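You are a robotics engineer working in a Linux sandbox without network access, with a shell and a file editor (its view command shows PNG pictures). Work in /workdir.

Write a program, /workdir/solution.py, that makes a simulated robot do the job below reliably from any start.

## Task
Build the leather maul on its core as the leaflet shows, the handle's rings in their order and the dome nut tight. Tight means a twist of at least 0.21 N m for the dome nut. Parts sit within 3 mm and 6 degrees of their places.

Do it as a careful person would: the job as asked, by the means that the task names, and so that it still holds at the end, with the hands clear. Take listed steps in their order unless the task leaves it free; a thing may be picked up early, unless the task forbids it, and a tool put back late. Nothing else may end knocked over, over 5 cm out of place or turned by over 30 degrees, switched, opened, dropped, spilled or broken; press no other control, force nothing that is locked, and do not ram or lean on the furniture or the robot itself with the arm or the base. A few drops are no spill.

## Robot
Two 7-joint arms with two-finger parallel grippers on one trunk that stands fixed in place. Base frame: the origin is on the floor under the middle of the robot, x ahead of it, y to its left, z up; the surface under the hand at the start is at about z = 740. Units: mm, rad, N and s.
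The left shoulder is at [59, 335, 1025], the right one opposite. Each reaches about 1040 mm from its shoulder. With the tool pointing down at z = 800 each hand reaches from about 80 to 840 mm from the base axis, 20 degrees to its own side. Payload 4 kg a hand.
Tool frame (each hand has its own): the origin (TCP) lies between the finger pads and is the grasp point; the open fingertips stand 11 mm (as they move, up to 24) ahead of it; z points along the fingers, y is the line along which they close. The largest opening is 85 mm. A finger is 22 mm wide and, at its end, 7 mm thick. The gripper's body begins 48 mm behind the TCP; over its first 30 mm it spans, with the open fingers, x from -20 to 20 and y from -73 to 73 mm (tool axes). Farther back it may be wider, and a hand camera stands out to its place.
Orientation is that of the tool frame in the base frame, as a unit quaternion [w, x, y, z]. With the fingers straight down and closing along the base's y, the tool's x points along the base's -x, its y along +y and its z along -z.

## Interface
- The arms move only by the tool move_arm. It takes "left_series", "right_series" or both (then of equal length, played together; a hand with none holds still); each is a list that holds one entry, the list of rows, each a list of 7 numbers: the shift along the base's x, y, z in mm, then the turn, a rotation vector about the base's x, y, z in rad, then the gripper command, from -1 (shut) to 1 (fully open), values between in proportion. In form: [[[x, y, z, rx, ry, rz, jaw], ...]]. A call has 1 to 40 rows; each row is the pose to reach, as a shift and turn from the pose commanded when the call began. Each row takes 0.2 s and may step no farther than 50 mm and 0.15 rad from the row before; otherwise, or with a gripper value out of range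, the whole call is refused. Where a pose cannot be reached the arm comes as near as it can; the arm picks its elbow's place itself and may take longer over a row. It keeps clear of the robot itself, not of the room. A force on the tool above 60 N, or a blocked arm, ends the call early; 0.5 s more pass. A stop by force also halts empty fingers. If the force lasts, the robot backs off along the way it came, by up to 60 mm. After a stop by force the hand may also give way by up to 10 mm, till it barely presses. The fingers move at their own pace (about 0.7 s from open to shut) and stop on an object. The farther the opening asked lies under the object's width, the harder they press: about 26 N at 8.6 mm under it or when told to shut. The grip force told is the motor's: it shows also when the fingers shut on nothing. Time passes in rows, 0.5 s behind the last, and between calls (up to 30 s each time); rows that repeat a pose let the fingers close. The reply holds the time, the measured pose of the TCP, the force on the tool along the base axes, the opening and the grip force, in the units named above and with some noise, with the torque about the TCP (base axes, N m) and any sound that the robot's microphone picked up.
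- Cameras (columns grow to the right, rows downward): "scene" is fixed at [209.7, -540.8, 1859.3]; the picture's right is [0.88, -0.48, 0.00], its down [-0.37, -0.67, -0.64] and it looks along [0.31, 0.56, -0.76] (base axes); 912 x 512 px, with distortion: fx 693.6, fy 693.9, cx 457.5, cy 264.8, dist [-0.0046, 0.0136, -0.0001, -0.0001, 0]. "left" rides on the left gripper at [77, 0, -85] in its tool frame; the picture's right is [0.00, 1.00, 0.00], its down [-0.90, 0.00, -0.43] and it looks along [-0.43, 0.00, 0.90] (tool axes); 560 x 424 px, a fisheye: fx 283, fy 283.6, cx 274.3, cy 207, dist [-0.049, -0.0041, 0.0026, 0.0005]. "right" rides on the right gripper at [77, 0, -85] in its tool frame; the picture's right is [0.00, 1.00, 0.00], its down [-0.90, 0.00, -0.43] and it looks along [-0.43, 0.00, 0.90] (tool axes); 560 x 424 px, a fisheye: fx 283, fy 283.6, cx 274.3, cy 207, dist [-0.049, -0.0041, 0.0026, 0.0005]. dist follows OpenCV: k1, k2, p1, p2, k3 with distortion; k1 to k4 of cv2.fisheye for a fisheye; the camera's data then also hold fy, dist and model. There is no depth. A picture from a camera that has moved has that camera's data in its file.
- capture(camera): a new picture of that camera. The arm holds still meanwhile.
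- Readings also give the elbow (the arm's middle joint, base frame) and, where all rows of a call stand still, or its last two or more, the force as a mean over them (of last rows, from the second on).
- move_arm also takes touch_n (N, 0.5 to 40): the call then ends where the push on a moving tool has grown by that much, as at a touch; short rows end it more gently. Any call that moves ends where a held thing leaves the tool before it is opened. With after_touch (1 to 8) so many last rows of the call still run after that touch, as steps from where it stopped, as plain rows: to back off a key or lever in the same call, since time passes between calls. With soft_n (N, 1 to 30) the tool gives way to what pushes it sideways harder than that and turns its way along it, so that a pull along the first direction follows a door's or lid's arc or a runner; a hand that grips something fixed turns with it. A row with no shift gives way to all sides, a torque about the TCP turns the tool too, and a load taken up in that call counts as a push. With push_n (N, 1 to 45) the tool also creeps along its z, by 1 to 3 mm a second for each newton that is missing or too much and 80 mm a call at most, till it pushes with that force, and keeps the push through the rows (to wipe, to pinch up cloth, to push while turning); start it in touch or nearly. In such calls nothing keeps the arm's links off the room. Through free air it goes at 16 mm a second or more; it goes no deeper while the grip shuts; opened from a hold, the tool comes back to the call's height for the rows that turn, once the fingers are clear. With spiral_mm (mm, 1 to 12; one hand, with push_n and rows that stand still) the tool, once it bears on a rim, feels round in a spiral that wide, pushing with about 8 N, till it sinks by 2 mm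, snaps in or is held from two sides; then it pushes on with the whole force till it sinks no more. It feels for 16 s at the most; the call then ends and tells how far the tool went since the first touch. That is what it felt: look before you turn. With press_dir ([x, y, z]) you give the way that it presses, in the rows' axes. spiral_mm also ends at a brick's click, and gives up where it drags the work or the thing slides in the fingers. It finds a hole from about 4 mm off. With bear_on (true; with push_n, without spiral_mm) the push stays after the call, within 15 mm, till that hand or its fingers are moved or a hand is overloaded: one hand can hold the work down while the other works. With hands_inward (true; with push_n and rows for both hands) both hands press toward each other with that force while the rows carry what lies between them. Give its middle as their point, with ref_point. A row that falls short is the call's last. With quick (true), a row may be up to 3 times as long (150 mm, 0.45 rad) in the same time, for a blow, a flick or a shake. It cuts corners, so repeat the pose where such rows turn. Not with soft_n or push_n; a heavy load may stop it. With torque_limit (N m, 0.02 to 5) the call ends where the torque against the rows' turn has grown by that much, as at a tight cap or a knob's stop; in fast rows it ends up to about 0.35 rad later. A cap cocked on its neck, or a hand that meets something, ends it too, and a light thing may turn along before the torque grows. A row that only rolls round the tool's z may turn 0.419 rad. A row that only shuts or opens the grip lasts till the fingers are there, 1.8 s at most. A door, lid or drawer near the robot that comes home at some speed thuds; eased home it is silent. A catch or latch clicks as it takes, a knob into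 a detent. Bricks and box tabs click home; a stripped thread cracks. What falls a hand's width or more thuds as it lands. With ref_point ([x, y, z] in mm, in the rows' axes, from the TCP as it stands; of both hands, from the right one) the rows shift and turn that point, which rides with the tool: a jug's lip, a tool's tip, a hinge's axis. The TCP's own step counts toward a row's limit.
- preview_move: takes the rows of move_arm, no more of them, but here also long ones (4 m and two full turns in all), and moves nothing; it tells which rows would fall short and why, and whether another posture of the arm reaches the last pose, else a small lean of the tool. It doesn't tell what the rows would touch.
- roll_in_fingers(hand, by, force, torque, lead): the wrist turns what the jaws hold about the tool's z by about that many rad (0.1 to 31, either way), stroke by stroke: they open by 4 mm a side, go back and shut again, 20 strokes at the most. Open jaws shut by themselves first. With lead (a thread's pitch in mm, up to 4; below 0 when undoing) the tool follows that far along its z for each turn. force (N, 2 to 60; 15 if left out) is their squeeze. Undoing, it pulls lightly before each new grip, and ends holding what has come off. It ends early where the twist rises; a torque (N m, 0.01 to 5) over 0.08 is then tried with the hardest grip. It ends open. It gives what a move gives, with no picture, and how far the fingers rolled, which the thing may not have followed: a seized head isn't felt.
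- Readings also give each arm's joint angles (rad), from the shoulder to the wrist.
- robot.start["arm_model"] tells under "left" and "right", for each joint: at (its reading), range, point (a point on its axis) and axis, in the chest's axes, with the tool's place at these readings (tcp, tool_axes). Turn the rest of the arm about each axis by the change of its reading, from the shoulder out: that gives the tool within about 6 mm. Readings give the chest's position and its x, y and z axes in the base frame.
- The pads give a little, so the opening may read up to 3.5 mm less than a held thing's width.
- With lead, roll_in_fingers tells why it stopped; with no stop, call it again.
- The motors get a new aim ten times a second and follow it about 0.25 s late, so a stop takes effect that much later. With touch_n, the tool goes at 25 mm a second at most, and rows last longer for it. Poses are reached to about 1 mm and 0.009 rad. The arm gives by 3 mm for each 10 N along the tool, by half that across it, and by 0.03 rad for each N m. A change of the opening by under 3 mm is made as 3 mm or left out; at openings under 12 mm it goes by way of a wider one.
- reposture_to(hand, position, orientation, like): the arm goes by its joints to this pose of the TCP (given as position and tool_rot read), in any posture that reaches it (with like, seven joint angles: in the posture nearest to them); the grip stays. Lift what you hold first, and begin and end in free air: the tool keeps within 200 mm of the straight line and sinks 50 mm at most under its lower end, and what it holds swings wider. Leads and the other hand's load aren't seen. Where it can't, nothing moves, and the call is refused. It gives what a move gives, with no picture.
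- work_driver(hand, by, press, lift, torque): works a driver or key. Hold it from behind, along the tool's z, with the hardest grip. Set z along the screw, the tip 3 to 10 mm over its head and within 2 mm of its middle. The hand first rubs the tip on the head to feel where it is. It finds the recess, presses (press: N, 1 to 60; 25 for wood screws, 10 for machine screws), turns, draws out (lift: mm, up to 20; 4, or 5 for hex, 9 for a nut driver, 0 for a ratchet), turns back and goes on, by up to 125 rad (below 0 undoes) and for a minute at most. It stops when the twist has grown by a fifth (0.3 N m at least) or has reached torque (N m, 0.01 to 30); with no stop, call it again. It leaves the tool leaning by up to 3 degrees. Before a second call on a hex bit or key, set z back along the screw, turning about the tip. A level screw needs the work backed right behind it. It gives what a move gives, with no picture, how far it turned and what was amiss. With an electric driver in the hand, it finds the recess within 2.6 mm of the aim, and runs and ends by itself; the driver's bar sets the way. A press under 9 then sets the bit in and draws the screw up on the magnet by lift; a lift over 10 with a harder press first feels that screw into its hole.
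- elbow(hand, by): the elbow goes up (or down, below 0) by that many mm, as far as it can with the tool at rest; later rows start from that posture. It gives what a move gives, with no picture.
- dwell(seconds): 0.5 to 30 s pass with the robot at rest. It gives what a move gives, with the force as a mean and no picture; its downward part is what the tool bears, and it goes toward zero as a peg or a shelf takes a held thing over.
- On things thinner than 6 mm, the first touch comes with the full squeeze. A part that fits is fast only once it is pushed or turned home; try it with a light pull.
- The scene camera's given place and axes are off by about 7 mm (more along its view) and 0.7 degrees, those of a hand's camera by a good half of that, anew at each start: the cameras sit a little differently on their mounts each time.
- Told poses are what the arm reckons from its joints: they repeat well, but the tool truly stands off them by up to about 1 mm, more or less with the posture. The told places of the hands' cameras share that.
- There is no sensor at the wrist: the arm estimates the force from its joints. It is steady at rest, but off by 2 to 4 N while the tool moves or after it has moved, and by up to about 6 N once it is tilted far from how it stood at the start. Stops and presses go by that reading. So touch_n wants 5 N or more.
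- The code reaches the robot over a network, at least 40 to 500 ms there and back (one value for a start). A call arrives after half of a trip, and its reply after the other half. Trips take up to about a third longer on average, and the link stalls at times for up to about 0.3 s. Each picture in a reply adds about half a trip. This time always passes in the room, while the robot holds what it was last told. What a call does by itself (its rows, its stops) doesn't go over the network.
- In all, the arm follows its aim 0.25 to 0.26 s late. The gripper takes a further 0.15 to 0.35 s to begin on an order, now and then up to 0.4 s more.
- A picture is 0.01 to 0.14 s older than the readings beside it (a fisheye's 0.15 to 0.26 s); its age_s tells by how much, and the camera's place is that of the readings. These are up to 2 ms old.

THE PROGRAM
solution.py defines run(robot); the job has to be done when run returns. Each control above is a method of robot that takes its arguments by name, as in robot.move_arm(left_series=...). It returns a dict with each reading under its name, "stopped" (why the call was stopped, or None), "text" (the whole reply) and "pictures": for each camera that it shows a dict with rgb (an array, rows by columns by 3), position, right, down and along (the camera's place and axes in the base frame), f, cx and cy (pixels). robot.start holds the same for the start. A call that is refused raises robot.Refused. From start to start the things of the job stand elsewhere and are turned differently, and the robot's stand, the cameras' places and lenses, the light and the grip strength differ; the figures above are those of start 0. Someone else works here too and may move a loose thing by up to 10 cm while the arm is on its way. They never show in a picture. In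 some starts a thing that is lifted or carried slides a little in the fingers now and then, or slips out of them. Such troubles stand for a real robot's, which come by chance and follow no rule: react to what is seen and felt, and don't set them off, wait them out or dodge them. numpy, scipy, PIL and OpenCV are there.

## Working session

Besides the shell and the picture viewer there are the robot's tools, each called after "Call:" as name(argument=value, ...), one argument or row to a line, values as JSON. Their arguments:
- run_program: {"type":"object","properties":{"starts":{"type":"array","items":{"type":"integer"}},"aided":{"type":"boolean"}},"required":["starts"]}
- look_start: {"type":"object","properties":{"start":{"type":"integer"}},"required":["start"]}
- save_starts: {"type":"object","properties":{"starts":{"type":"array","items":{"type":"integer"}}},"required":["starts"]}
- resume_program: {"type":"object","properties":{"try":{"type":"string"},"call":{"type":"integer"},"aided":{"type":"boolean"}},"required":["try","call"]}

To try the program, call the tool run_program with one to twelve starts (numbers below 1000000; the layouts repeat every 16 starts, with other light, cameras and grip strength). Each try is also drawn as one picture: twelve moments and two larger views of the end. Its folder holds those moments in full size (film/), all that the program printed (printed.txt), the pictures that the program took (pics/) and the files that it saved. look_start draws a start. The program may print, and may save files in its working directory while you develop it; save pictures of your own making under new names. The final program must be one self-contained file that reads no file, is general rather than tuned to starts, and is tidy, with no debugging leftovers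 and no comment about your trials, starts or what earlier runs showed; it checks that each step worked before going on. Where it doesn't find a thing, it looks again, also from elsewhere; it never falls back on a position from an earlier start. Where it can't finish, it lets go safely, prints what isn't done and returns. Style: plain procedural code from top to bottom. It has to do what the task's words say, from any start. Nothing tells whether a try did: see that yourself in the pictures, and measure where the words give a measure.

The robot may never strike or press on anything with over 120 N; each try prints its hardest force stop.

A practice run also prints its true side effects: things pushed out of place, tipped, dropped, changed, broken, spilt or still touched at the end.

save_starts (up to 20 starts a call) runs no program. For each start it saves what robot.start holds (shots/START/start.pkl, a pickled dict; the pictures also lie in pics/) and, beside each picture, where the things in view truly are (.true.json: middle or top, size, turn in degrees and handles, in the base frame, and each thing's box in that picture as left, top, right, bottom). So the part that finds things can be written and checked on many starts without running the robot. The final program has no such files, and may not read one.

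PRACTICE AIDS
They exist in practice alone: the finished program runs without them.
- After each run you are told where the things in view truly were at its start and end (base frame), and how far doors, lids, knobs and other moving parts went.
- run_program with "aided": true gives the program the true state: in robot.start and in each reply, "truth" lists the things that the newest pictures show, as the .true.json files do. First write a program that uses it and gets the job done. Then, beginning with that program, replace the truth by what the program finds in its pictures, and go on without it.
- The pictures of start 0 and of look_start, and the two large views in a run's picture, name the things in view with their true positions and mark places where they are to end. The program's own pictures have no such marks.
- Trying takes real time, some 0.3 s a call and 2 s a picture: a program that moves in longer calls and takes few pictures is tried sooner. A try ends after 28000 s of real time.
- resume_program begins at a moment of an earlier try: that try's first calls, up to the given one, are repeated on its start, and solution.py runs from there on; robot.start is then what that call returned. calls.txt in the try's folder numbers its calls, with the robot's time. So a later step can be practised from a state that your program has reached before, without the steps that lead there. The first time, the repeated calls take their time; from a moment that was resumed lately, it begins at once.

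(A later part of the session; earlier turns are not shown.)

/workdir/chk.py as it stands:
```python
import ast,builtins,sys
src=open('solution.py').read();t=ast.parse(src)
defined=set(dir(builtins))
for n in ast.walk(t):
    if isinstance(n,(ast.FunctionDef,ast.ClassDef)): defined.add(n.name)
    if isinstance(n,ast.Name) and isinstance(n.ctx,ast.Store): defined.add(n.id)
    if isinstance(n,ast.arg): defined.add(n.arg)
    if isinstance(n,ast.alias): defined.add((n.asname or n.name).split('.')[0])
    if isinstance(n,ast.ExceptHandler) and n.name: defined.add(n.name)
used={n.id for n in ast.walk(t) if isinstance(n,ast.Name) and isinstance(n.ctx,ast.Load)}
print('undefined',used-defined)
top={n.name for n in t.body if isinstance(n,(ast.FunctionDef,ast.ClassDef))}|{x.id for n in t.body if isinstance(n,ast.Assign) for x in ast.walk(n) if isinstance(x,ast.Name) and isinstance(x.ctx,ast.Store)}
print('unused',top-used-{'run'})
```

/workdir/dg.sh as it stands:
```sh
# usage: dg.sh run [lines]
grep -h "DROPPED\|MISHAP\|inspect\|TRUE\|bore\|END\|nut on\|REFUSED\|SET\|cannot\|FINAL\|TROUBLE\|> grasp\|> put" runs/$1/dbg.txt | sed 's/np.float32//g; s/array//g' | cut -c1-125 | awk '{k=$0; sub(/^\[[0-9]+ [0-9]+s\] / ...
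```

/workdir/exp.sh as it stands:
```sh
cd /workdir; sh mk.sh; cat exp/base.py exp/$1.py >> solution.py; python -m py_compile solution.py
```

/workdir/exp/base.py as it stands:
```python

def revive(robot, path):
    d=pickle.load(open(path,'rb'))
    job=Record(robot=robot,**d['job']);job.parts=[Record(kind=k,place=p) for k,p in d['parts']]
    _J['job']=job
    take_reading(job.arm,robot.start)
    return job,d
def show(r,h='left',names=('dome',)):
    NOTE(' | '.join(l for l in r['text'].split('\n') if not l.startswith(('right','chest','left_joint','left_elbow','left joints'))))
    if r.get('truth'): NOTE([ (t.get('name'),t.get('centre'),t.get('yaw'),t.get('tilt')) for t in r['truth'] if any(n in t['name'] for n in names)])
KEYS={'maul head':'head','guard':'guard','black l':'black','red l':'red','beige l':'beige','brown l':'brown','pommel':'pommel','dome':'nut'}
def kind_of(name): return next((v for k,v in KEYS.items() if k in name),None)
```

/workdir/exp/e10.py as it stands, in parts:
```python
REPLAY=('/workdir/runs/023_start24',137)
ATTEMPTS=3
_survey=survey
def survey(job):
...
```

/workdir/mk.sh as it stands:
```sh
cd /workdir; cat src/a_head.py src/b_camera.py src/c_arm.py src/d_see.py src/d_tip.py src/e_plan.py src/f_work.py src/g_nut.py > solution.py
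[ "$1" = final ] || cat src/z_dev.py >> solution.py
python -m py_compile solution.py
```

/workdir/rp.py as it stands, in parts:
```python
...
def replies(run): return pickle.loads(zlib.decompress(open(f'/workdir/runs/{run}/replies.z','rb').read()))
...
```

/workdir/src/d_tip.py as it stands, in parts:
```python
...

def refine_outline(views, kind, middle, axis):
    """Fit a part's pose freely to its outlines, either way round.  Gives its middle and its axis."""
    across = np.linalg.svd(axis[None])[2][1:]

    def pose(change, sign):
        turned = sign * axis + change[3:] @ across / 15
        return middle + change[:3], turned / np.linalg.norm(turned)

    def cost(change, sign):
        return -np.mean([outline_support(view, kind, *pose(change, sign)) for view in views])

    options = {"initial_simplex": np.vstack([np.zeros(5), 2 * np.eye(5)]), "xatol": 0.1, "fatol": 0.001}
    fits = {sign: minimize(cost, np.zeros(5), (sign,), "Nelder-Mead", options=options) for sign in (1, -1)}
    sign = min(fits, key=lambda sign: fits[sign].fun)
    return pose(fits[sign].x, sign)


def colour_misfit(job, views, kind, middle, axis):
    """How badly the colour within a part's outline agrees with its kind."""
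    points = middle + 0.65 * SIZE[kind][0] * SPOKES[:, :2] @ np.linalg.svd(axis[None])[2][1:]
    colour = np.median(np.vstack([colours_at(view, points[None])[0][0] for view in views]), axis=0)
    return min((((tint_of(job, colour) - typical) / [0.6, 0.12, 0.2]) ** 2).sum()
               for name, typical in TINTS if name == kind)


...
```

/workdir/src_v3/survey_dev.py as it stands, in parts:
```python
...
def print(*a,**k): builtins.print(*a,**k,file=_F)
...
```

```bash
cd /workdir; cut -c1-170 runs/025_start24/dbg.txt | tail -32; echo; grep -n "^\[\(5[0-9]\|6[0-9]\|7[0-9]\|8[01]\) " runs/023_start24/dbg.txt | cut -c1-170
```

```text
[3 16s] > get_ready
[24 54s] bore [-0.52 -0.66 -1.31 -0.54 -0.88 -0.52 -0.61 -0.65]
[26 65s] tip 0 [-0.95  0.14  0.  ] 0.82
[28 67s] tip 1 [-0.4  -0.59  0.  ] 0.81
[30 70s] tip 2 [ 0.03 -0.1   0.  ] 0.99
[33 73s] tip 3 [-0.59 -0.06  0.  ] 0.64
[33 73s] parts [('beige', 610, 57), ('head', 525, 49), ('red', 541, 145), ('guard', 507, 237), ('black', 732, 195), ('brown', 637, 260), ('red', 509, 299), ('brown', 714,
[33 73s] > grasp ('head', array([525.19,  49.1 , 803.91])) [523.34  48.81 806.3    8.87  24.  ]
[41 89s] in hand head (array([ 0.31, -2.8 ]), 0.72) (array([ 0.21, -2.74]), 1.0)
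[43 93s] aim error [-0.55  0.24 10.  ]
[44 98s] lowered to [ -0.18  -0.63 -21.09] wanted -22.0 gap 51.8
[45 106s] lowered to [  -0.05   -0.26 -184.2 ] wanted -183.28 gap 51.8
[50 114s] on stack 180.0 [0.75 0.74 0.  ] 0.96 0.02
[50 114s] > grasp ('nut', array([685.75,   1.45, 754.91])) [685.63   4.43 769.55  92.29 -20.  ]
[59 135s] > put_down 
[70 158s] inspect nut [540.64  30.68 758.09] [ 0.54  0.84 -0.01] 3 0.68
[70 158s] > grasp ('nut', array([540.64,  30.68, 758.09])) [ 538.4    25.29  770.61 -112.51  -20.  ]
[71 163s] SETUP MISHAP the arm did not get through (out of reach)
[71 163s] > get_clear
[72 164s] > survey
[72 164s] parts [] missing ['guard', 'black', 'red', 'beige', 'brown', 'pommel', 'nut']
[72 164s] MISHAP the nut part is not to be seen
[72 164s] > get_clear
[73 165s] > survey
[73 165s] parts [] missing ['guard', 'black', 'red', 'beige', 'brown', 'pommel', 'nut']
[73 165s] MISHAP the nut part is not to be seen
[73 165s] > get_clear
[74 169s] > survey
[74 169s] parts [] missing ['guard', 'black', 'red', 'beige', 'brown', 'pommel', 'nut']
[74 169s] MISHAP the nut part is not to be seen
[74 169s] TROUBLE the nut part is not to be seen
[74 169s] END built 1 mishaps 3 wall (10, 1) real s 399

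13:[50 114s] on stack 180.0 [0.75 0.74 0.  ] 0.96 0.02
14:[50 114s] > grasp ('nut', array([685.75,   1.45, 754.91])) [685.63   4.43 769.55  92.29 -20.  ]
15:[53 119s] bore [np.float32(2.1862798)]
16:[59 135s] > put_down 
17:[70 158s] inspect nut [534.98  31.64 754.44] [-0.49 -0.87  0.02] 3 0.49
18:[70 158s] > grasp ('nut', array([534.98,  31.64, 754.44])) [536.93  37.15 770.67  70.49 -20.  ]
19:[76 173s] > put_down 
20:[81 187s] > grasp ('black', array([732.26, 195.02, 751.91])) [732.56 207.75 767.5   88.64 -15.  ]
```

```bash
cd /workdir; python - <<'E'
o=open('src_v3/d_tip.py').read()
old=o[o.index('def refine_outline'):o.index('def colour_misfit')].replace('def refine_outline','def _old_refine')
s=open('exp/e10.py').read()
s=s.replace("ATTEMPTS=3\n","ATTEMPTS=3\n"+old+"_new_refine=refine_outline\ndef refine_outline(*a): return (_old_refine if _J['n']<137 else _new_refine)(*a)\n")
open('exp/e10.py','w').write(s)
E
sh exp.sh e10
```

```text
(no output)
```

Call:
resume_program(
  try="023_start24",
  call=137,
  aided=true,
)

```text
start 24: the program ran to its end; ended at 646 s after 123 calls; force stops 0; side effects: none; picture: runs/026_start24/film.png
truly, at the start (base frame, mm): nylon maul head middle [526.0, 51.0, 772.0], turned 54.0 degrees; brass guard middle [507.0, 239.0, 744.0], turned -157.0 degrees; black leather ring middle [569.0, -72.0, 746.0], turned 102.0 degrees; red leather ring middle [541.0, 147.0, 746.0], turned 122.0 degrees; beige leather ring middle [611.0, 59.0, 746.0], turned -31.0 degrees; brown leather ring middle [637.0, 261.0, 746.0], turned -167.0 degrees; brown leather ring middle [715.0, 358.0, 746.0], turned 138.0 degrees; beige leather ring middle [499.0, 375.0, 746.0], turned 110.0 degrees; red leather ring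 middle [508.0, 301.0, 746.0], turned -115.0 degrees; black leather ring middle [734.0, 197.0, 746.0], turned 55.0 degrees; steel pommel middle [449.0, -8.0, 746.0], turned -93.0 degrees; dome nut middle [686.0, 3.0, 751.0], turned -60.0 degrees; brass k type middle [488.0, -120.0, 751.0], turned -90.0 degrees; brass i type middle [488.0, -175.0, 751.0], turned -90.0 degrees; brass r type middle [568.0, -120.0, 751.0], turned -90.0 degrees; end stop middle [488.0, -268.0, 747.0], turned -90.0 degrees
truly, at the end (base frame, mm): nylon maul head middle [638.0, 170.0, 806.0], turned 49.0 degrees; brass guard middle [528.0, 242.0, 744.0], turned -154.0 degrees; black leather ring middle [569.0, -72.0, 746.0], turned 102.0 degrees; red leather ring middle [638.0, 170.0, 844.0], turned -72.0 degrees; beige leather ring middle [783.0, 168.0, 746.0], turned -14.0 degrees; brown leather ring middle [637.0, 261.0, 746.0], turned -167.0 degrees; brown leather ring middle [715.0, 358.0, 746.0], turned 138.0 degrees; beige leather ring middle [499.0, 375.0, 746.0], turned 110.0 degrees; red leather ring middle [508.0, 301.0, 746.0], turned -115.0 degrees; black leather ring middle [608.0, 346.0, 746.0], turned -82.0 degrees; steel pommel middle [449.0, -8.0, 746.0], turned -93.0 degrees; dome nut middle [549.0, 48.0, 751.0], turned 94.0 degrees; brass k type middle [488.0, -120.0, 751.0], turned -90.0 degrees; brass r type middle [568.0, -120.0, 751.0], turned -90.0 degrees; brass w type middle [648.0, -120.0, 751.0], turned -90.0 degrees; brass i type middle [488.0, -175.0, 751.0], turned -90.0 degrees
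```

```bash
cd /workdir; sh dg.sh 026_start24 70 | tail -32
```

```text
[33 73s] > grasp ('head', ([525.19,  49.1 , 803.91])) [523.34  48.81 806.3    8.87  24.  ]
[50 114s] > grasp ('nut', ([685.75,   1.45, 754.91])) [685.63   4.43 769.55  92.29 -20.  ]
[59 135s] > put_down 
[70 158s] inspect nut [534.98  31.64 754.44] [-0.49 -0.87  0.02] 3 0.49
[70 158s] > grasp ('nut', ([534.98,  31.64, 754.44])) [536.93  37.15 770.67  70.49 -20.  ]
[81 187s] > grasp ('black', ([732.26, 195.02, 751.91])) [732.56 207.75 767.5   88.64 -15.  ]
[91 209s] cannot set at -55 5.09
[91 209s] > put_down
[98 230s] > grasp ('red', ([540.89, 144.83, 751.91])) [540.66 132.16 767.27 -91.06 -15.  ]
[113 266s] SET red 10.67 -56 14
[113 266s] > grasp ('guard', ([506.57, 237.23, 747.91])) [506.01 234.55 766.25  78.26  24.  ]
[121 285s] SETUP MISHAP the guard part has slipped
[123 290s] > grasp ('beige', ([610.28,  57.18, 751.91])) [607.06  57.54 767.37  -6.38  24.  ]
[137 322s] SET beige 164.0 0 20
[161 409s] inspect nut [515.36  44.13 752.74] [-0.01 -0.03 -1.  ] 3 0.75
[161 409s] bore [0.66 0.75 0.7 ]
[161 409s] TRUE red [  9.54 -65.02   6.09] tilt 0 yaw 131.0
[161 409s] TRUE nut [-121.46 -122.02   11.09] tilt 180 yaw 103.0
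[161 409s] > grasp ('nut', ([515.36,  44.13, 752.74])) [521.07  42.9  767.55 -12.13 -20.  ]
[181 451s] bore [-0.32 -0.54 -0.5 ]
[189 464s] bore [-0.46 -0.49 -0.52 -0.44 -0.4  -0.47]
[195 499s] inspect nut [539.71  49.74 755.34] [0.84 0.53 0.1 ] 3 0.78
[195 499s] TRUE nut [ -97.46 -116.02   15.09] tilt 90 yaw 122.0
[195 499s] > grasp ('nut', ([539.71,  49.74, 755.34])) [545.13  51.93 771.52  22.03 -20.  ]
[214 539s] bore [-0.65 -0.99 -0.45]
[214 539s] TRUE nut [ -89.46 -120.02   11.09] tilt 0 yaw 94.0
[214 539s] > grasp ('nut', ([548.19,  46.95, 754.91])) [548.19  46.95 767.25 -10.11   0.  ]
[223 556s] FINAL [{'name': 'dome nut', 'centre': [548.0, 46.0, 821.0], 'size': [29.0, 29.0, 22.0], 'yaw': 94.0, 'tilt': 0, 'f
[228 569s] > grasp ('red', ([645.71, 101.57, 751.91])) [645.68 100.18 766.79 -91.31 -10.  ]
[243 606s] > grasp ('red', ([637.46,  48.02, 739.91])) [634.12  48.37 767.62  -6.03  24.  ]
[260 645s] FINAL red on
[260 645s] END built 1 mishaps 0 wall (10, 1) real s 384
```

```bash
cd /workdir; sh mk.sh; python chk.py
```

```text
undefined set()
unused {'_'}
```

Call:
run_program(
  starts=[32,33,34,35,36,37,38,39],
  aided=true,
)

```text
start 32: the program ran to its end; ended at 767 s after 269 calls; force stops 0; side effects: none; picture: runs/027_start32/film.png
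truly, at the start (base frame, mm): nylon maul head middle [826.0, 240.0, 772.0], turned -132.0 degrees; brass guard middle [546.0, 33.0, 744.0], turned 29.0 degrees; black leather ring middle [675.0, -24.0, 746.0], turned -68.0 degrees; red leather ring middle [508.0, 134.0, 746.0], turned 125.0 degrees; beige leather ring middle [420.0, 353.0, 746.0], turned -65.0 degrees; brown leather ring middle [521.0, 207.0, 746.0], turned -165.0 degrees; brown leather ring middle [792.0, 157.0, 746.0], turned 58.0 degrees; beige leather ring middle [536.0, 370.0, 746.0], turned 82.0 degrees; red leather ring middle [428.0, 40.0, 746.0], turned 102.0 degrees; black leather ring middle [732.0, 200.0, 746.0], turned 27.0 degrees; steel pommel middle [711.0, 117.0, 746.0], turned -19.0 degrees; dome nut middle [623.0, 44.0, 751.0], turned 148.0 degrees; brass k type middle [488.0, -120.0, 751.0], turned -90.0 degrees; brass i type middle [488.0, -175.0, 751.0], turned -90.0 degrees; brass r type middle [568.0, -120.0, 751.0], turned -90.0 degrees; end stop middle [488.0, -268.0, 747.0], turned -90.0 degrees
truly, at the end (base frame, mm): nylon maul head middle [638.0, 170.0, 806.0], turned -140.0 degrees; brass guard middle [638.0, 169.0, 842.0], turned 35.0 degrees; black leather ring middle [638.0, 169.0, 935.0], turned -50.0 degrees; red leather ring middle [638.0, 170.0, 864.0], turned 82.0 degrees; beige leather ring middle [638.0, 170.0, 911.0], turned 168.0 degrees; brown leather ring middle [638.0, 170.0, 888.0], turned 136.0 degrees; brown leather ring middle [638.0, 170.0, 900.0], turned 48.0 degrees; beige leather ring middle [638.0, 170.0, 876.0], turned 1.0 degrees; red leather ring middle [638.0, 170.0, 923.0], turned 65.0 degrees; black leather ring middle [638.0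, 170.0, 852.0], turned 122.0 degrees; steel pommel middle [638.0, 169.0, 947.0], turned -12.0 degrees; dome nut middle [638.0, 170.0, 965.0], turned 40.0 degrees; brass k type middle [488.0, -120.0, 751.0], turned -90.0 degrees; brass r type middle [568.0, -120.0, 751.0], turned -90.0 degrees
The maul is built and its nut is tight.

start 33: the program ran to its end; ended at 733 s after 252 calls; force stops 0; side effects: none; picture: runs/027_start33/film.png
truly, at the start (base frame, mm): nylon maul head middle [442.0, 355.0, 772.0], turned -150.0 degrees; brass guard middle [479.0, 22.0, 744.0], turned -149.0 degrees; black leather ring middle [607.0, 48.0, 746.0], turned -8.0 degrees; red leather ring middle [490.0, 244.0, 746.0], turned 132.0 degrees; beige leather ring middle [663.0, 286.0, 746.0], turned 143.0 degrees; brown leather ring middle [429.0, -66.0, 746.0], turned -43.0 degrees; brown leather ring middle [519.0, 297.0, 746.0], turned -91.0 degrees; beige leather ring middle [480.0, 85.0, 746.0], turned 12.0 degrees; red leather ring middle [412.0, 237.0, 746.0], turned 141.0 degrees; black leather ring middle [692.0, 10.0, 746.0], turned -158.0 degrees; steel pommel middle [717.0, 158.0, 746.0], turned 64.0 degrees; dome nut middle [557.0, 21.0, 751.0], turned 100.0 degrees; purse middle [481.0, -628.0, 749.0], turned -86.0 degrees; key case middle [554.0, -628.0, 749.0], turned -95.0 degrees; collar middle [403.0, -628.0, 748.0], turned 110.0 degrees; thumb nut middle [438.0, -360.0, 748.0], turned -90.0 degrees
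truly, at the end (base frame, mm): nylon maul head middle [589.0, 170.0, 806.0], turned 109.0 degrees; brass guard middle [588.0, 170.0, 842.0], turned -171.0 degrees; black leather ring middle [589.0, 170.0, 852.0], turned 22.0 degrees; red leather ring middle [588.0, 170.0, 864.0], turned 57.0 degrees; beige leather ring middle [588.0, 170.0, 876.0], turned 152.0 degrees; brown leather ring middle [588.0, 170.0, 900.0], turned 75.0 degrees; brown leather ring middle [588.0, 170.0, 888.0], turned -142.0 degrees; beige leather ring middle [588.0, 170.0, 912.0], turned -6.0 degrees; red leather ring middle [588.0, 170.0, 923.0], turned 47.0 degrees; black leather ring middle [588.0, 170.0, 935.0], turned -128.0 degrees; steel pommel middle [588.0, 169.0, 947.0], turned 64.0 degrees; dome nut middle [588.0, 170.0, 965.0], turned 15.0 degrees; collar middle [403.0, -628.0, 748.0], turned 110.0 degrees; brass k type middle [438.0, -120.0, 751.0], turned -90.0 degrees
The maul is built and its nut is tight.

start 34: the program ran to its end; ended at 750 s after 264 calls; force stops 0; side effects: none; picture: runs/027_start34/film.png
truly, at the start (base frame, mm): nylon maul head middle [682.0, 266.0, 772.0], turned -89.0 degrees; brass guard middle [431.0, 115.0, 744.0], turned 25.0 degrees; black leather ring middle [725.0, 94.0, 746.0], turned -56.0 degrees; red leather ring middle [464.0, 429.0, 746.0], turned -82.0 degrees; beige leather ring middle [626.0, 34.0, 746.0], turned -52.0 degrees; brown leather ring middle [431.0, 34.0, 746.0], turned -157.0 degrees; brown leather ring middle [489.0, 339.0, 746.0], turned -96.0 degrees; beige leather ring middle [457.0, 191.0, 746.0], turned 24.0 degrees; red leather ring middle [398.0, 180.0, 746.0], turned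 158.0 degrees; black leather ring middle [540.0, 125.0, 746.0], turned -137.0 degrees; steel pommel middle [663.0, 121.0, 746.0], turned -154.0 degrees; dome nut middle [656.0, 190.0, 751.0], turned -37.0 degrees; brass k type middle [438.0, -70.0, 751.0], turned -90.0 degrees; brass i type middle [438.0, -125.0, 751.0], turned -90.0 degrees; brass r type middle [518.0, -70.0, 751.0], turned -90.0 degrees; brass w type middle [598.0, -70.0, 751.0], turned -90.0 degrees
truly, at the end (base frame, mm): nylon maul head middle [588.0, 220.0, 806.0], turned -46.0 degrees; brass guard middle [588.0, 220.0, 842.0], turned -17.0 degrees; black leather ring middle [588.0, 220.0, 935.0], turned -27.0 degrees; red leather ring middle [588.0, 219.0, 924.0], turned -167.0 degrees; beige leather ring middle [589.0, 220.0, 912.0], turned -17.0 degrees; brown leather ring middle [588.0, 220.0, 900.0], turned -169.0 degrees; brown leather ring middle [588.0, 220.0, 888.0], turned -167.0 degrees; beige leather ring middle [588.0, 220.0, 876.0], turned -27.0 degrees; red leather ring middle [588.0, 220.0, 864.0], turned -18.0 degrees; black leather ring middle [589.0, 220.0, 852.0], turned -138.0 degrees; steel pommel middle [588.0, 220.0, 947.0], turned -128.0 degrees; dome nut middle [588.0, 220.0, 965.0], turned -106.0 degrees; brass k type middle [438.0, -70.0, 751.0], turned -90.0 degrees; collar middle [403.0, -578.0, 748.0], turned 110.0 degrees; brass r type middle [518.0, -70.0, 751.0], turned -90.0 degrees
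The maul is built and its nut is tight.

start 35: the program ran to its end; ended at 777 s after 274 calls; force stops 0; side effects: none; picture: runs/027_start35/film.png
truly, at the start (base frame, mm): nylon maul head middle [515.0, 231.0, 772.0], turned 27.0 degrees; brass guard middle [674.0, 262.0, 744.0], turned -113.0 degrees; black leather ring middle [649.0, 140.0, 746.0], turned 130.0 degrees; red leather ring middle [493.0, 304.0, 746.0], turned -107.0 degrees; beige leather ring middle [750.0, 216.0, 746.0], turned -121.0 degrees; brown leather ring middle [600.0, 212.0, 746.0], turned 32.0 degrees; brown leather ring middle [750.0, 352.0, 746.0], turned 165.0 degrees; beige leather ring middle [482.0, 509.0, 746.0], turned 151.0 degrees; red leather ring middle [400.0, 562.0, 746.0], turned 158.0 degrees; black leather ring middle [432.0, 248.0, 746.0], turned 74.0 degrees; steel pommel middle [448.0, 420.0, 746.0], turned 66.0 degrees; dome nut middle [407.0, 108.0, 751.0], turned -129.0 degrees; brass k type middle [438.0, 30.0, 751.0], turned -90.0 degrees; brass i type middle [438.0, -25.0, 751.0], turned -90.0 degrees; brass r type middle [518.0, 30.0, 751.0], turned -90.0 degrees; end stop middle [438.0, -118.0, 747.0], turned -90.0 degrees
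truly, at the end (base frame, mm): nylon maul head middle [588.0, 319.0, 806.0], turned -3.0 degrees; brass guard middle [588.0, 320.0, 842.0], turned -138.0 degrees; black leather ring middle [588.0, 320.0, 935.0], turned 169.0 degrees; red leather ring middle [588.0, 320.0, 864.0], turned -156.0 degrees; beige leather ring middle [588.0, 320.0, 876.0], turned -94.0 degrees; brown leather ring middle [588.0, 320.0, 888.0], turned 54.0 degrees; brown leather ring middle [588.0, 320.0, 900.0], turned -178.0 degrees; beige leather ring middle [588.0, 320.0, 912.0], turned 78.0 degrees; red leather ring middle [588.0, 319.0, 923.0], turned 53.0 degrees; black leather ring middle [589.0, 320.0, 852.0], turned 5.0 degrees; steel pommel middle [588.0, 319.0, 947.0], turned 18.0 degrees; dome nut middle [588.0, 320.0, 965.0], turned 114.0 degrees; brass k type middle [438.0, 30.0, 751.0], turned -90.0 degrees; brass r type middle [518.0, 30.0, 751.0], turned -90.0 degrees
The maul is built and its nut is tight.

start 36: the program ran to its end; ended at 803 s after 256 calls; force stops 0; side effects: none; picture: runs/027_start36/film.png
truly, at the start (base frame, mm): nylon maul head middle [478.0, 129.0, 772.0], turned -109.0 degrees; brass guard middle [698.0, 149.0, 744.0], turned 12.0 degrees; black leather ring middle [589.0, -47.0, 746.0], turned -12.0 degrees; red leather ring middle [692.0, 305.0, 746.0], turned -128.0 degrees; beige leather ring middle [696.0, -55.0, 746.0], turned -131.0 degrees; brown leather ring middle [588.0, 324.0, 746.0], turned -111.0 degrees; brown leather ring middle [429.0, -56.0, 746.0], turned -132.0 degrees; beige leather ring middle [371.0, 197.0, 746.0], turned -126.0 degrees; red leather ring middle [564.0, 37.0, 746.0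], turned -4.0 degrees; black leather ring middle [450.0, 285.0, 746.0], turned 63.0 degrees; steel pommel middle [710.0, 71.0, 746.0], turned -110.0 degrees; dome nut middle [442.0, 15.0, 751.0], turned 59.0 degrees; brass k type middle [438.0, -120.0, 751.0], turned -90.0 degrees; brass i type middle [438.0, -175.0, 751.0], turned -90.0 degrees; brass r type middle [518.0, -120.0, 751.0], turned -90.0 degrees; brass w type middle [598.0, -120.0, 751.0], turned -90.0 degrees
truly, at the end (base frame, mm): nylon maul head middle [588.0, 170.0, 806.0], turned -143.0 degrees; brass guard middle [588.0, 170.0, 842.0], turned 77.0 degrees; black leather ring middle [588.0, 170.0, 935.0], turned 28.0 degrees; red leather ring middle [589.0, 170.0, 864.0], turned -112.0 degrees; beige leather ring middle [588.0, 169.0, 911.0], turned -66.0 degrees; brown leather ring middle [589.0, 170.0, 888.0], turned -139.0 degrees; brown leather ring middle [588.0, 170.0, 900.0], turned -14.0 degrees; beige leather ring middle [589.0, 170.0, 876.0], turned 128.0 degrees; red leather ring middle [588.0, 170.0, 923.0], turned 30.0 degrees; black leather ring middle [588.0, 170.0, 852.0], turned -19.0 degrees; steel pommel middle [588.0, 170.0, 947.0], turned -84.0 degrees; dome nut middle [588.0, 170.0, 965.0], turned -20.0 degrees; collar middle [403.0, -628.0, 748.0], turned 110.0 degrees; brass k type middle [438.0, -120.0, 751.0], turned -90.0 degrees; brass r type middle [518.0, -120.0, 751.0], turned -90.0 degrees
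The maul is built and its nut is tight.

start 37: the program ran to its end; ended at 849 s after 327 calls; force stops 0; side effects: none; picture: runs/027_start37/film.png
truly, at the start (base frame, mm): nylon maul head middle [587.0, 363.0, 772.0], turned -27.0 degrees; brass guard middle [681.0, 408.0, 744.0], turned 156.0 degrees; black leather ring middle [598.0, 88.0, 746.0], turned -112.0 degrees; red leather ring middle [743.0, 210.0, 746.0], turned -1.0 degrees; beige leather ring middle [437.0, 134.0, 746.0], turned -151.0 degrees; brown leather ring middle [469.0, 203.0, 746.0], turned -102.0 degrees; brown leather ring middle [535.0, 107.0, 746.0], turned 45.0 degrees; beige leather ring middle [516.0, -31.0, 746.0], turned 153.0 degrees; red leather ring middle [797.0, 191.0, 746.0], turned -155.0 degrees; black leather ring middle [715.0, 149.0, 746.0], turned -164.0 degrees; steel pommel middle [700.0, 294.0, 746.0], turned -158.0 degrees; dome nut middle [761.0, 25.0, 751.0], turned -92.0 degrees; brass k type middle [488.0, -120.0, 751.0], turned -90.0 degrees; brass i type middle [488.0, -175.0, 751.0], turned -90.0 degrees; brass r type middle [568.0, -120.0, 751.0], turned -90.0 degrees; end stop middle [488.0, -268.0, 747.0], turned -90.0 degrees
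truly, at the end (base frame, mm): nylon maul head middle [638.0, 170.0, 806.0], turned -86.0 degrees; brass guard middle [638.0, 169.0, 842.0], turned 81.0 degrees; black leather ring middle [637.0, 170.0, 852.0], turned 175.0 degrees; red leather ring middle [638.0, 169.0, 864.0], turned -57.0 degrees; beige leather ring middle [639.0, 170.0, 911.0], turned 140.0 degrees; brown leather ring middle [638.0, 170.0, 888.0], turned 179.0 degrees; brown leather ring middle [638.0, 170.0, 900.0], turned 5.0 degrees; beige leather ring middle [638.0, 169.0, 876.0], turned 126.0 degrees; red leather ring middle [638.0, 170.0, 923.0], turned 169.0 degrees; black leather ring middle [638.0, 170.0, 935.0], turned -115.0 degrees; steel pommel middle [638.0, 170.0, 947.0], turned 107.0 degrees; dome nut middle [638.0, 170.0, 965.0], turned -173.0 degrees; brass k type middle [488.0, -120.0, 751.0], turned -90.0 degrees; brass r type middle [568.0, -120.0, 751.0], turned -90.0 degrees
The maul is built and its nut is tight.

start 38: the program ran to its end; ended at 828 s after 260 calls; force stops 0; side effects: none; picture: runs/027_start38/film.png
truly, at the start (base frame, mm): nylon maul head middle [517.0, 292.0, 772.0], turned 152.0 degrees; brass guard middle [761.0, 340.0, 744.0], turned 180.0 degrees; black leather ring middle [738.0, 174.0, 746.0], turned 27.0 degrees; red leather ring middle [544.0, 223.0, 746.0], turned -10.0 degrees; beige leather ring middle [584.0, 64.0, 746.0], turned -143.0 degrees; brown leather ring middle [630.0, 339.0, 746.0], turned 128.0 degrees; brown leather ring middle [489.0, 84.0, 746.0], turned -138.0 degrees; beige leather ring middle [542.0, 152.0, 746.0], turned 86.0 degrees; red leather ring middle [452.0, 159.0, 746.0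], turned 91.0 degrees; black leather ring middle [425.0, 262.0, 746.0], turned 110.0 degrees; steel pommel middle [742.0, -2.0, 746.0], turned 128.0 degrees; dome nut middle [781.0, 229.0, 751.0], turned 140.0 degrees; brass k type middle [488.0, -120.0, 751.0], turned -90.0 degrees; brass i type middle [488.0, -175.0, 751.0], turned -90.0 degrees; brass r type middle [568.0, -120.0, 751.0], turned -90.0 degrees; end stop middle [488.0, -268.0, 747.0], turned -90.0 degrees
truly, at the end (base frame, mm): nylon maul head middle [639.0, 170.0, 806.0], turned 80.0 degrees; brass guard middle [638.0, 169.0, 842.0], turned 165.0 degrees; black leather ring middle [637.0, 170.0, 852.0], turned -7.0 degrees; red leather ring middle [638.0, 170.0, 864.0], turned -65.0 degrees; beige leather ring middle [639.0, 170.0, 912.0], turned -131.0 degrees; brown leather ring middle [638.0, 169.0, 900.0], turned 102.0 degrees; brown leather ring middle [638.0, 169.0, 888.0], turned -173.0 degrees; beige leather ring middle [638.0, 169.0, 876.0], turned 50.0 degrees; red leather ring middle [639.0, 170.0, 923.0], turned 19.0 degrees; black leather ring middle [638.0, 170.0, 935.0], turned 5.0 degrees; steel pommel middle [638.0, 169.0, 947.0], turned 139.0 degrees; dome nut middle [638.0, 170.0, 965.0], turned 14.0 degrees; brass k type middle [488.0, -120.0, 751.0], turned -90.0 degrees; brass r type middle [568.0, -120.0, 751.0], turned -90.0 degrees
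The maul is built and its nut is tight.

start 39: the program ran to its end; ended at 882 s after 274 calls; force stops 0; side effects: none; picture: runs/027_start39/film.png
truly, at the start (base frame, mm): nylon maul head middle [836.0, 184.0, 772.0], turned -142.0 degrees; brass guard middle [587.0, 284.0, 744.0], turned -79.0 degrees; black leather ring middle [477.0, 72.0, 746.0], turned -172.0 degrees; red leather ring middle [741.0, 144.0, 746.0], turned -125.0 degrees; beige leather ring middle [704.0, 327.0, 746.0], turned 153.0 degrees; brown leather ring middle [545.0, 95.0, 746.0], turned -92.0 degrees; brown leather ring middle [700.0, 391.0, 746.0], turned 109.0 degrees; beige leather ring middle [773.0, 298.0, 746.0], turned -7.0 degrees; red leather ring middle [492.0, 248.0, 746.0], turned -117.0 degrees; black leather ring middle [533.0, 167.0, 746.0], turned 28.0 degrees; steel pommel middle [538.0, 0.0, 746.0], turned -166.0 degrees; dome nut middle [694.0, 78.0, 751.0], turned 62.0 degrees; brass k type middle [538.0, -70.0, 751.0], turned -90.0 degrees; brass i type middle [538.0, -125.0, 751.0], turned -90.0 degrees; brass r type middle [618.0, -70.0, 751.0], turned -90.0 degrees; end stop middle [538.0, -218.0, 747.0], turned -90.0 degrees
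truly, at the end (base frame, mm): nylon maul head middle [688.0, 220.0, 806.0], turned -130.0 degrees; brass guard middle [689.0, 220.0, 842.0], turned -115.0 degrees; red leather ring middle [688.0, 220.0, 864.0], turned 172.0 degrees; beige leather ring middle [688.0, 220.0, 911.0], turned 175.0 degrees; brown leather ring middle [688.0, 220.0, 888.0], turned -106.0 degrees; brown leather ring middle [688.0, 220.0, 900.0], turned 85.0 degrees; beige leather ring middle [688.0, 220.0, 876.0], turned -4.0 degrees; red leather ring middle [688.0, 220.0, 923.0], turned 175.0 degrees; black leather ring middle [688.0, 220.0, 852.0], turned -4.0 degrees; steel pommel middle [688.0, 219.0, 947.0], turned 138.0 degrees; dome nut middle [688.0, 220.0, 965.0], turned -96.0 degrees; brass k type middle [538.0, -70.0, 751.0], turned -90.0 degrees; brass r type middle [618.0, -70.0, 751.0], turned -90.0 degrees
The maul is built and its nut is tight.
```

```bash
cd /workdir; for r in runs/027_*; do echo == $r; cat $r/printed.txt; grep -h "MISHAP\|END\|REFUSED\|inspect\|dome top\|SOUND" $r/dbg.txt | cut -c1-140; done
```

```text
== runs/027_start32
The maul is built and its nut is tight.
[263 735s] dome top 974.96 over place -0.39
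[269 767s] END built 12 mishaps 0 wall (19, 79) real s 1210
== runs/027_start33
The maul is built and its nut is tight.
[246 702s] dome top 974.76 over place -0.9
[252 733s] END built 12 mishaps 0 wall (31, 1) real s 1064
== runs/027_start34
The maul is built and its nut is tight.
[259 729s] dome top 974.86 over place -1.2
[264 750s] END built 12 mishaps 0 wall (39, 1) real s 1167
== runs/027_start35
The maul is built and its nut is tight.
[219 465s] SOUND heard: thud
[219 465s] MISHAP the arm did not get through (stopped in row 9 (left hand): the held thing left the tool; the commanded pose is now the mea
[269 755s] dome top 974.86 over place -0.99
[274 777s] END built 12 mishaps 1 wall (93, 181) real s 1181
== runs/027_start36
The maul is built and its nut is tight.
[251 780s] dome top 974.36 over place 0.97
[256 802s] END built 12 mishaps 0 wall (19, 1) real s 1048
== runs/027_start37
The maul is built and its nut is tight.
[36 74s] MISHAP the head part is not where it was
[245 490s] SOUND heard: thud
[245 490s] MISHAP the arm did not get through (stopped in row 4 (left hand): the held thing left the tool; the commanded pose is now the mea
[322 826s] dome top 974.76 over place -0.59
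[327 849s] END built 12 mishaps 2 wall (48, 1) real s 1092
== runs/027_start38
The maul is built and its nut is tight.
[254 794s] dome top 974.76 over place -0.6
[260 828s] END built 12 mishaps 0 wall (25, 1) real s 1120
== runs/027_start39
The maul is built and its nut is tight.
[204 511s] MISHAP the fingers missed the black part
[269 857s] dome top 974.46 over place -1.24
[274 882s] END built 12 mishaps 1 wall (25, 1) real s 1175
```

```bash
cd /workdir; for r in 32 36 39; do echo == $r; grep -A30 "> screw_down" runs/027_start$r/dbg.txt | cut -c1-260; done; echo; grep -B6 -A10 "MISHAP" runs/027_start39/dbg.txt | cut -c1-200
```

```text
== 32
[254 530s] > screw_down
[255 579s]     roll_in_fingers {'hand': 'left', 'by': 12, 'torque': 0.1, 'lead': 1.5} | fingers rolled: 12.008 strokes: 5 F [0.3, -0.3, 0.6] gap 44.0 z [637.6, 169.9, 986.3]
[256 637s]     roll_in_fingers {'hand': 'left', 'by': 12, 'torque': 0.1, 'lead': 1.5} | fingers rolled: 12.008 strokes: 5 F [1.4, -0.3, 1.5] gap 43.5 z [637.6, 169.8, 983.9]
[257 696s]     roll_in_fingers {'hand': 'left', 'by': 12, 'torque': 0.1, 'lead': 1.5} | fingers rolled: 12.008 strokes: 5 F [0.0, -0.6, 2.5] gap 42.4 z [637.5, 170.1, 981.8]
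[258 724s]     roll_in_fingers {'hand': 'left', 'by': 12, 'torque': 0.1, 'lead': 1.5} | fingers rolled: 3.927 strokes: 4 stopped: the twist at the wrist rose to the torque asked for F [-0.3, -1.4, 0.9] gap 42.9 z [638.1, 169.3, 981.6]
[261 732s]     move_arm {'touch_n': 6} | stopped in row 20 (left hand): the force on the tool changed by as much as was asked; the commanded pose now lies on the row's line, as far along as the tool got F [0.9, 0.3, 1.9] gap 0.0 z [637.4, 169.4, 999.9]
[263 735s] dome top 974.96 over place -0.39
[265 746s]     roll_in_fingers {'hand': 'left', 'by': 1, 'torque': 0.32, 'lead': 1.5} | fingers rolled: 0.995 strokes: 1 F [1.5, -2.1, -0.4] gap 42.4 z [637.6, 169.3, 980.4]
[266 757s]     roll_in_fingers {'hand': 'left', 'by': 1, 'torque': 0.32, 'lead': 1.5} | fingers rolled: 0.017 strokes: 2 stopped: the twist at the wrist rose to the torque asked for F [2.2, -1.6, 1.4] gap 42.4 z [637.8, 169.6, 980.4]
[266 757s] > get_clear
[269 767s] END built 12 mishaps 0 wall (19, 79) real s 1210
== 36
[242 570s] > screw_down
[243 619s]     roll_in_fingers {'hand': 'left', 'by': 12, 'torque': 0.1, 'lead': 1.5} | fingers rolled: 12.008 strokes: 5 F [-0.7, 0.0, -0.5] gap 42.3 z [588.4, 169.5, 985.7]
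[244 679s]     roll_in_fingers {'hand': 'left', 'by': 12, 'torque': 0.1, 'lead': 1.5} | fingers rolled: 12.008 strokes: 5 F [-1.6, -0.1, 0.1] gap 42.3 z [589.1, 169.7, 983.9]
[245 738s]     roll_in_fingers {'hand': 'left', 'by': 12, 'torque': 0.1, 'lead': 1.5} | fingers rolled: 12.008 strokes: 6 F [-1.3, 0.0, 0.7] gap 42.3 z [588.0, 169.1, 981.9]
[246 767s]     roll_in_fingers {'hand': 'left', 'by': 12, 'torque': 0.1, 'lead': 1.5} | fingers rolled: 3.735 strokes: 4 stopped: the twist at the wrist rose to the torque asked for F [-1.5, 1.4, -1.1] gap 42.3 z [587.7, 169.6, 981.3]
[249 776s]     move_arm {'touch_n': 6} | stopped in row 18 (left hand): the force on the tool changed by as much as was asked; the commanded pose now lies on the row's line, as far along as the tool got F [-1.0, 0.3, 2.4] gap 0.0 z [588.0, 169.2, 999.3]
[251 780s] dome top 974.36 over place 0.97
[253 795s]     roll_in_fingers {'hand': 'left', 'by': 1, 'torque': 0.32, 'lead': 1.5} | fingers rolled: 0.017 strokes: 2 stopped: the twist at the wrist rose to the torque asked for F [-0.7, -0.3, 0.8] gap 42.3 z [587.5, 170.3, 979.7]
[253 795s] > get_clear
[256 802s] END built 12 mishaps 0 wall (19, 1) real s 1048
== 39
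[260 646s] > screw_down
[261 696s]     roll_in_fingers {'hand': 'left', 'by': 12, 'torque': 0.1, 'lead': 1.5} | fingers rolled: 12.008 strokes: 5 F [-1.3, 0.5, 0.4] gap 42.5 z [688.3, 220.2, 987.1]
[262 756s]     roll_in_fingers {'hand': 'left', 'by': 12, 'torque': 0.1, 'lead': 1.5} | fingers rolled: 12.008 strokes: 5 F [0.8, 0.0, 1.6] gap 42.5 z [687.8, 220.3, 984.3]
[263 815s]     roll_in_fingers {'hand': 'left', 'by': 12, 'torque': 0.1, 'lead': 1.5} | fingers rolled: 12.008 strokes: 5 F [0.7, -0.9, 2.1] gap 42.5 z [687.4, 220.4, 982.5]
[264 844s]     roll_in_fingers {'hand': 'left', 'by': 12, 'torque': 0.1, 'lead': 1.5} | fingers rolled: 3.491 strokes: 4 stopped: the twist at the wrist rose to the torque asked for F [-0.9, -1.1, 0.7] gap 42.5 z [687.7, 219.9, 981.5]
[267 853s]     move_arm {'touch_n': 6} | stopped in row 19 (left hand): the force on the tool changed by as much as was asked; the commanded pose now lies on the row's line, as far along as the tool got F [-0.1, -0.5, 3.5] gap 0.0 z [687.4, 219.6, 999.4]
[269 857s] dome top 974.46 over place -1.24
[271 873s]     roll_in_fingers {'hand': 'left', 'by': 1, 'torque': 0.32, 'lead': 1.5} | fingers rolled: 0.017 strokes: 2 stopped: the twist at the wrist rose to the torque asked for F [-0.1, 0.0, 2.1] gap 42.5 z [688.1, 220.2, 980.0]
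[271 873s] > get_clear
[274 882s] END built 12 mishaps 1 wall (25, 1) real s 1175

[190 478s] in hand red (array([1.21, 0.12]), 0.49) (array([0.86, 0.03]), 0.89)
[192 482s] aim error [ 0.24 -0.38 10.32]
[193 488s] lowered to [  0.24  -0.38 -21.98] wanted -22.0 gap 28.1
[194 490s] lowered to [  0.44  -0.18 -48.58] wanted -48.0 gap 28.1
[198 497s] on stack 180.0 [-0.28 -0.11  0.  ] 0.83 0.07
[198 497s] > grasp ('black', array([480.03,  73.78, 751.7 ])) [477.34  71.63 767.62  38.61  24.  ]
[204 511s] MISHAP the fingers missed the black part
[204 511s] > get_clear
[206 516s] > survey
[214 528s] bore [-0.44 -0.6  -0.88]
[214 528s] parts [] missing []
[214 528s] > grasp ('black', array([527.9 ,  84.08, 751.7 ])) [525.35  81.76 767.62  42.27  24.  ]
[223 549s] in hand black (array([-0.87, -0.13]), 0.74) (array([-1.04, -0.19]), 0.79)
[225 554s] aim error [ 0.11 -0.85 10.9 ]
[226 558s]     move_arm {'touch_n': 7} | stopped in row 19 (left hand): the force on the tool changed by as much as was asked; the commanded pose now lies on the row's line, as far along as the tool g
[226 558s] lowered to [  0.47  -0.56 -12.11] wanted -22.0 gap 25.7
[227 568s]     move_arm {'push_n': 8, 'spiral_mm': 4, 'press_dir': [0, 0, -1]} | the left tool went since the first touch: [-1.4, -0.3, 0.1] stopped in row 2 (left hand): it sank and bears again, or i
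```

View /workdir/runs/027_start39/film.png

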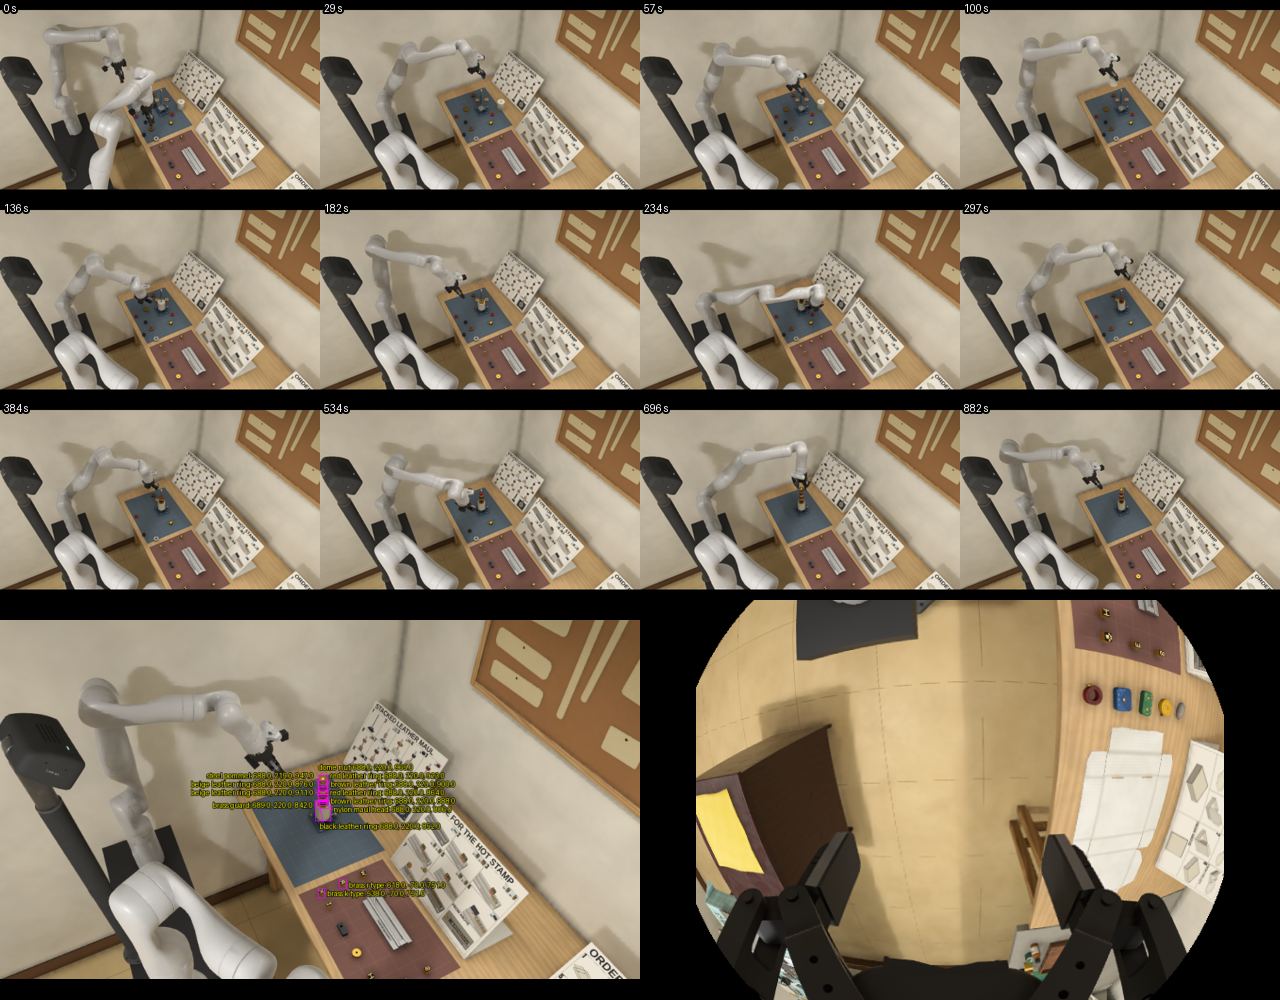

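```bash
cd /workdir; ls exp; for e in 3 4 5; do echo "== e$e"; cut -c1-220 exp/e$e.py | head -30; done; python - <<'E'
import pickle,zlib
for s in (32,36,39):
    R=pickle.loads(zlib.decompress(open(f'runs/027_start{s}/replies.z','rb').read()))
    for n,(nm,r) in list(enumerate(R))[1:]:
        if nm=='roll_in_fingers': print(s,n,r['left_moment'],[(t['centre'],t['yaw']) for t in r.get('truth') or [] if 'dome' in t['name']])
E
```

```text
base.py
e1.py
e10.py
e2.py
e3.py
e4.py
e5.py
e6.py
e7.py
e8.py
e9.py
== e3
def _run(robot):
    job,d=revive(robot,'/workdir/runs/012_start4/log.pkl')
    arm=job.arm
    show(robot.start)
    def st(a,j=-1,n=3):
        r=send(job,arm,[[0,0,0,0,0,-a,j]]*n)
        t=[t for t in r.get('truth',[]) if 'dome' in t['name']]
        NOTE('turn',a,'j7',round(arm.joints[6],3),'M',r['left_moment'],'F',r['left_contact_force'],'gap',r['left_finger_gap'],r['left_finger_force'],t and (t[0]['yaw'],t[0]['centre']),r['stopped'])
    st(0,0);st(0,0);st(0,-1,5);st(0)
    for k in range(8): st(0.02)
    show(robot.capture(camera='left'))
    for k in range(14): st(-0.02)
    show(robot.capture(camera='left'))
    for k in range(10): st(-0.05)
    show(robot.capture(camera='left'))
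    for k in range(18): st(0.05)
    show(robot.capture(camera='left'))
== e4
def _run(robot):
    job,d=revive(robot,'/workdir/runs/012_start4/log.pkl')
    arm=job.arm
    nm=('dome','pommel','guard')
    show(robot.start,names=nm)
    for tq in (0.07,0.1,0.14,0.18,0.22,0.26,0.3,0.4,0.6,1.0):
        r=robot.roll_in_fingers(hand='left',by=5,lead=1.5,torque=tq,force=60 if tq>0.5 else 15)
        NOTE('torque',tq);take_reading(arm,r);show(r,names=nm)
== e5
def _run(robot):
    job,d=revive(robot,'/workdir/runs/012_start4/log.pkl')
    arm=job.arm
    def roll(by,tq):
        r=robot.roll_in_fingers(hand='left',by=by,lead=1.5*np.sign(by),torque=tq)
        take_reading(arm,r)
        t={t['name']:t for t in r['truth']}
        y=t['dome nut']['yaw']-t['steel pommel']['yaw']
        NOTE('ROLL',by,tq,'rolled',r['fingers rolled'],r['stopped'],'nut-pommel yaw',y,r['left_position'],r['left_finger_gap'],[k for k in r if 'left' not in k and 'right' not in k and 'chest' not in k])
        return y
    for tight in (0.07,0.2,0.34):
        y0=roll(6,tight)
        for tq in (0.05,0.1,0.15,0.21,0.26,0.32,0.5):
            if abs(roll(-0.6,tq)-y0)>8: break
32 255 [0.05, 0.04, -0.15] [([638.0, 170.0, 971.0], -164.0)]
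32 256 [-0.01, 0.12, -0.14] [([638.0, 170.0, 968.0], -126.0)]
32 257 [0.17, -0.12, -0.1] [([638.0, 170.0, 965.0], -93.0)]
32 258 [0.31, -0.15, -0.11] [([638.0, 170.0, 965.0], 40.0)]
32 265 [0.27, 0.18, -0.22] [([638.0, 170.0, 965.0], 40.0)]
32 266 [0.26, 0.22, -0.17] [([638.0, 170.0, 965.0], 40.0)]
36 243 [0.12, -0.28, 0.02] [([588.0, 170.0, 971.0], 131.0)]
36 244 [0.12, -0.16, -0.07] [([588.0, 170.0, 968.0], 163.0)]
36 245 [0.14, -0.23, -0.16] [([588.0, 170.0, 965.0], -164.0)]
36 246 [-0.33, -0.37, 0.01] [([588.0, 170.0, 965.0], -20.0)]
36 253 [0.1, -0.29, 0.0] [([588.0, 170.0, 965.0], -20.0)]
39 261 [-0.24, -0.17, -0.07] [([688.0, 220.0, 971.0], 57.0)]
39 262 [-0.05, -0.02, -0.01] [([688.0, 220.0, 968.0], 90.0)]
39 263 [0.18, 0.09, 0.0] [([688.0, 220.0, 965.0], 122.0)]
39 264 [0.13, -0.13, 0.04] [([688.0, 220.0, 965.0], -96.0)]
39 271 [-0.04, -0.11, 0.02] [([688.0, 220.0, 965.0], -96.0)]
```

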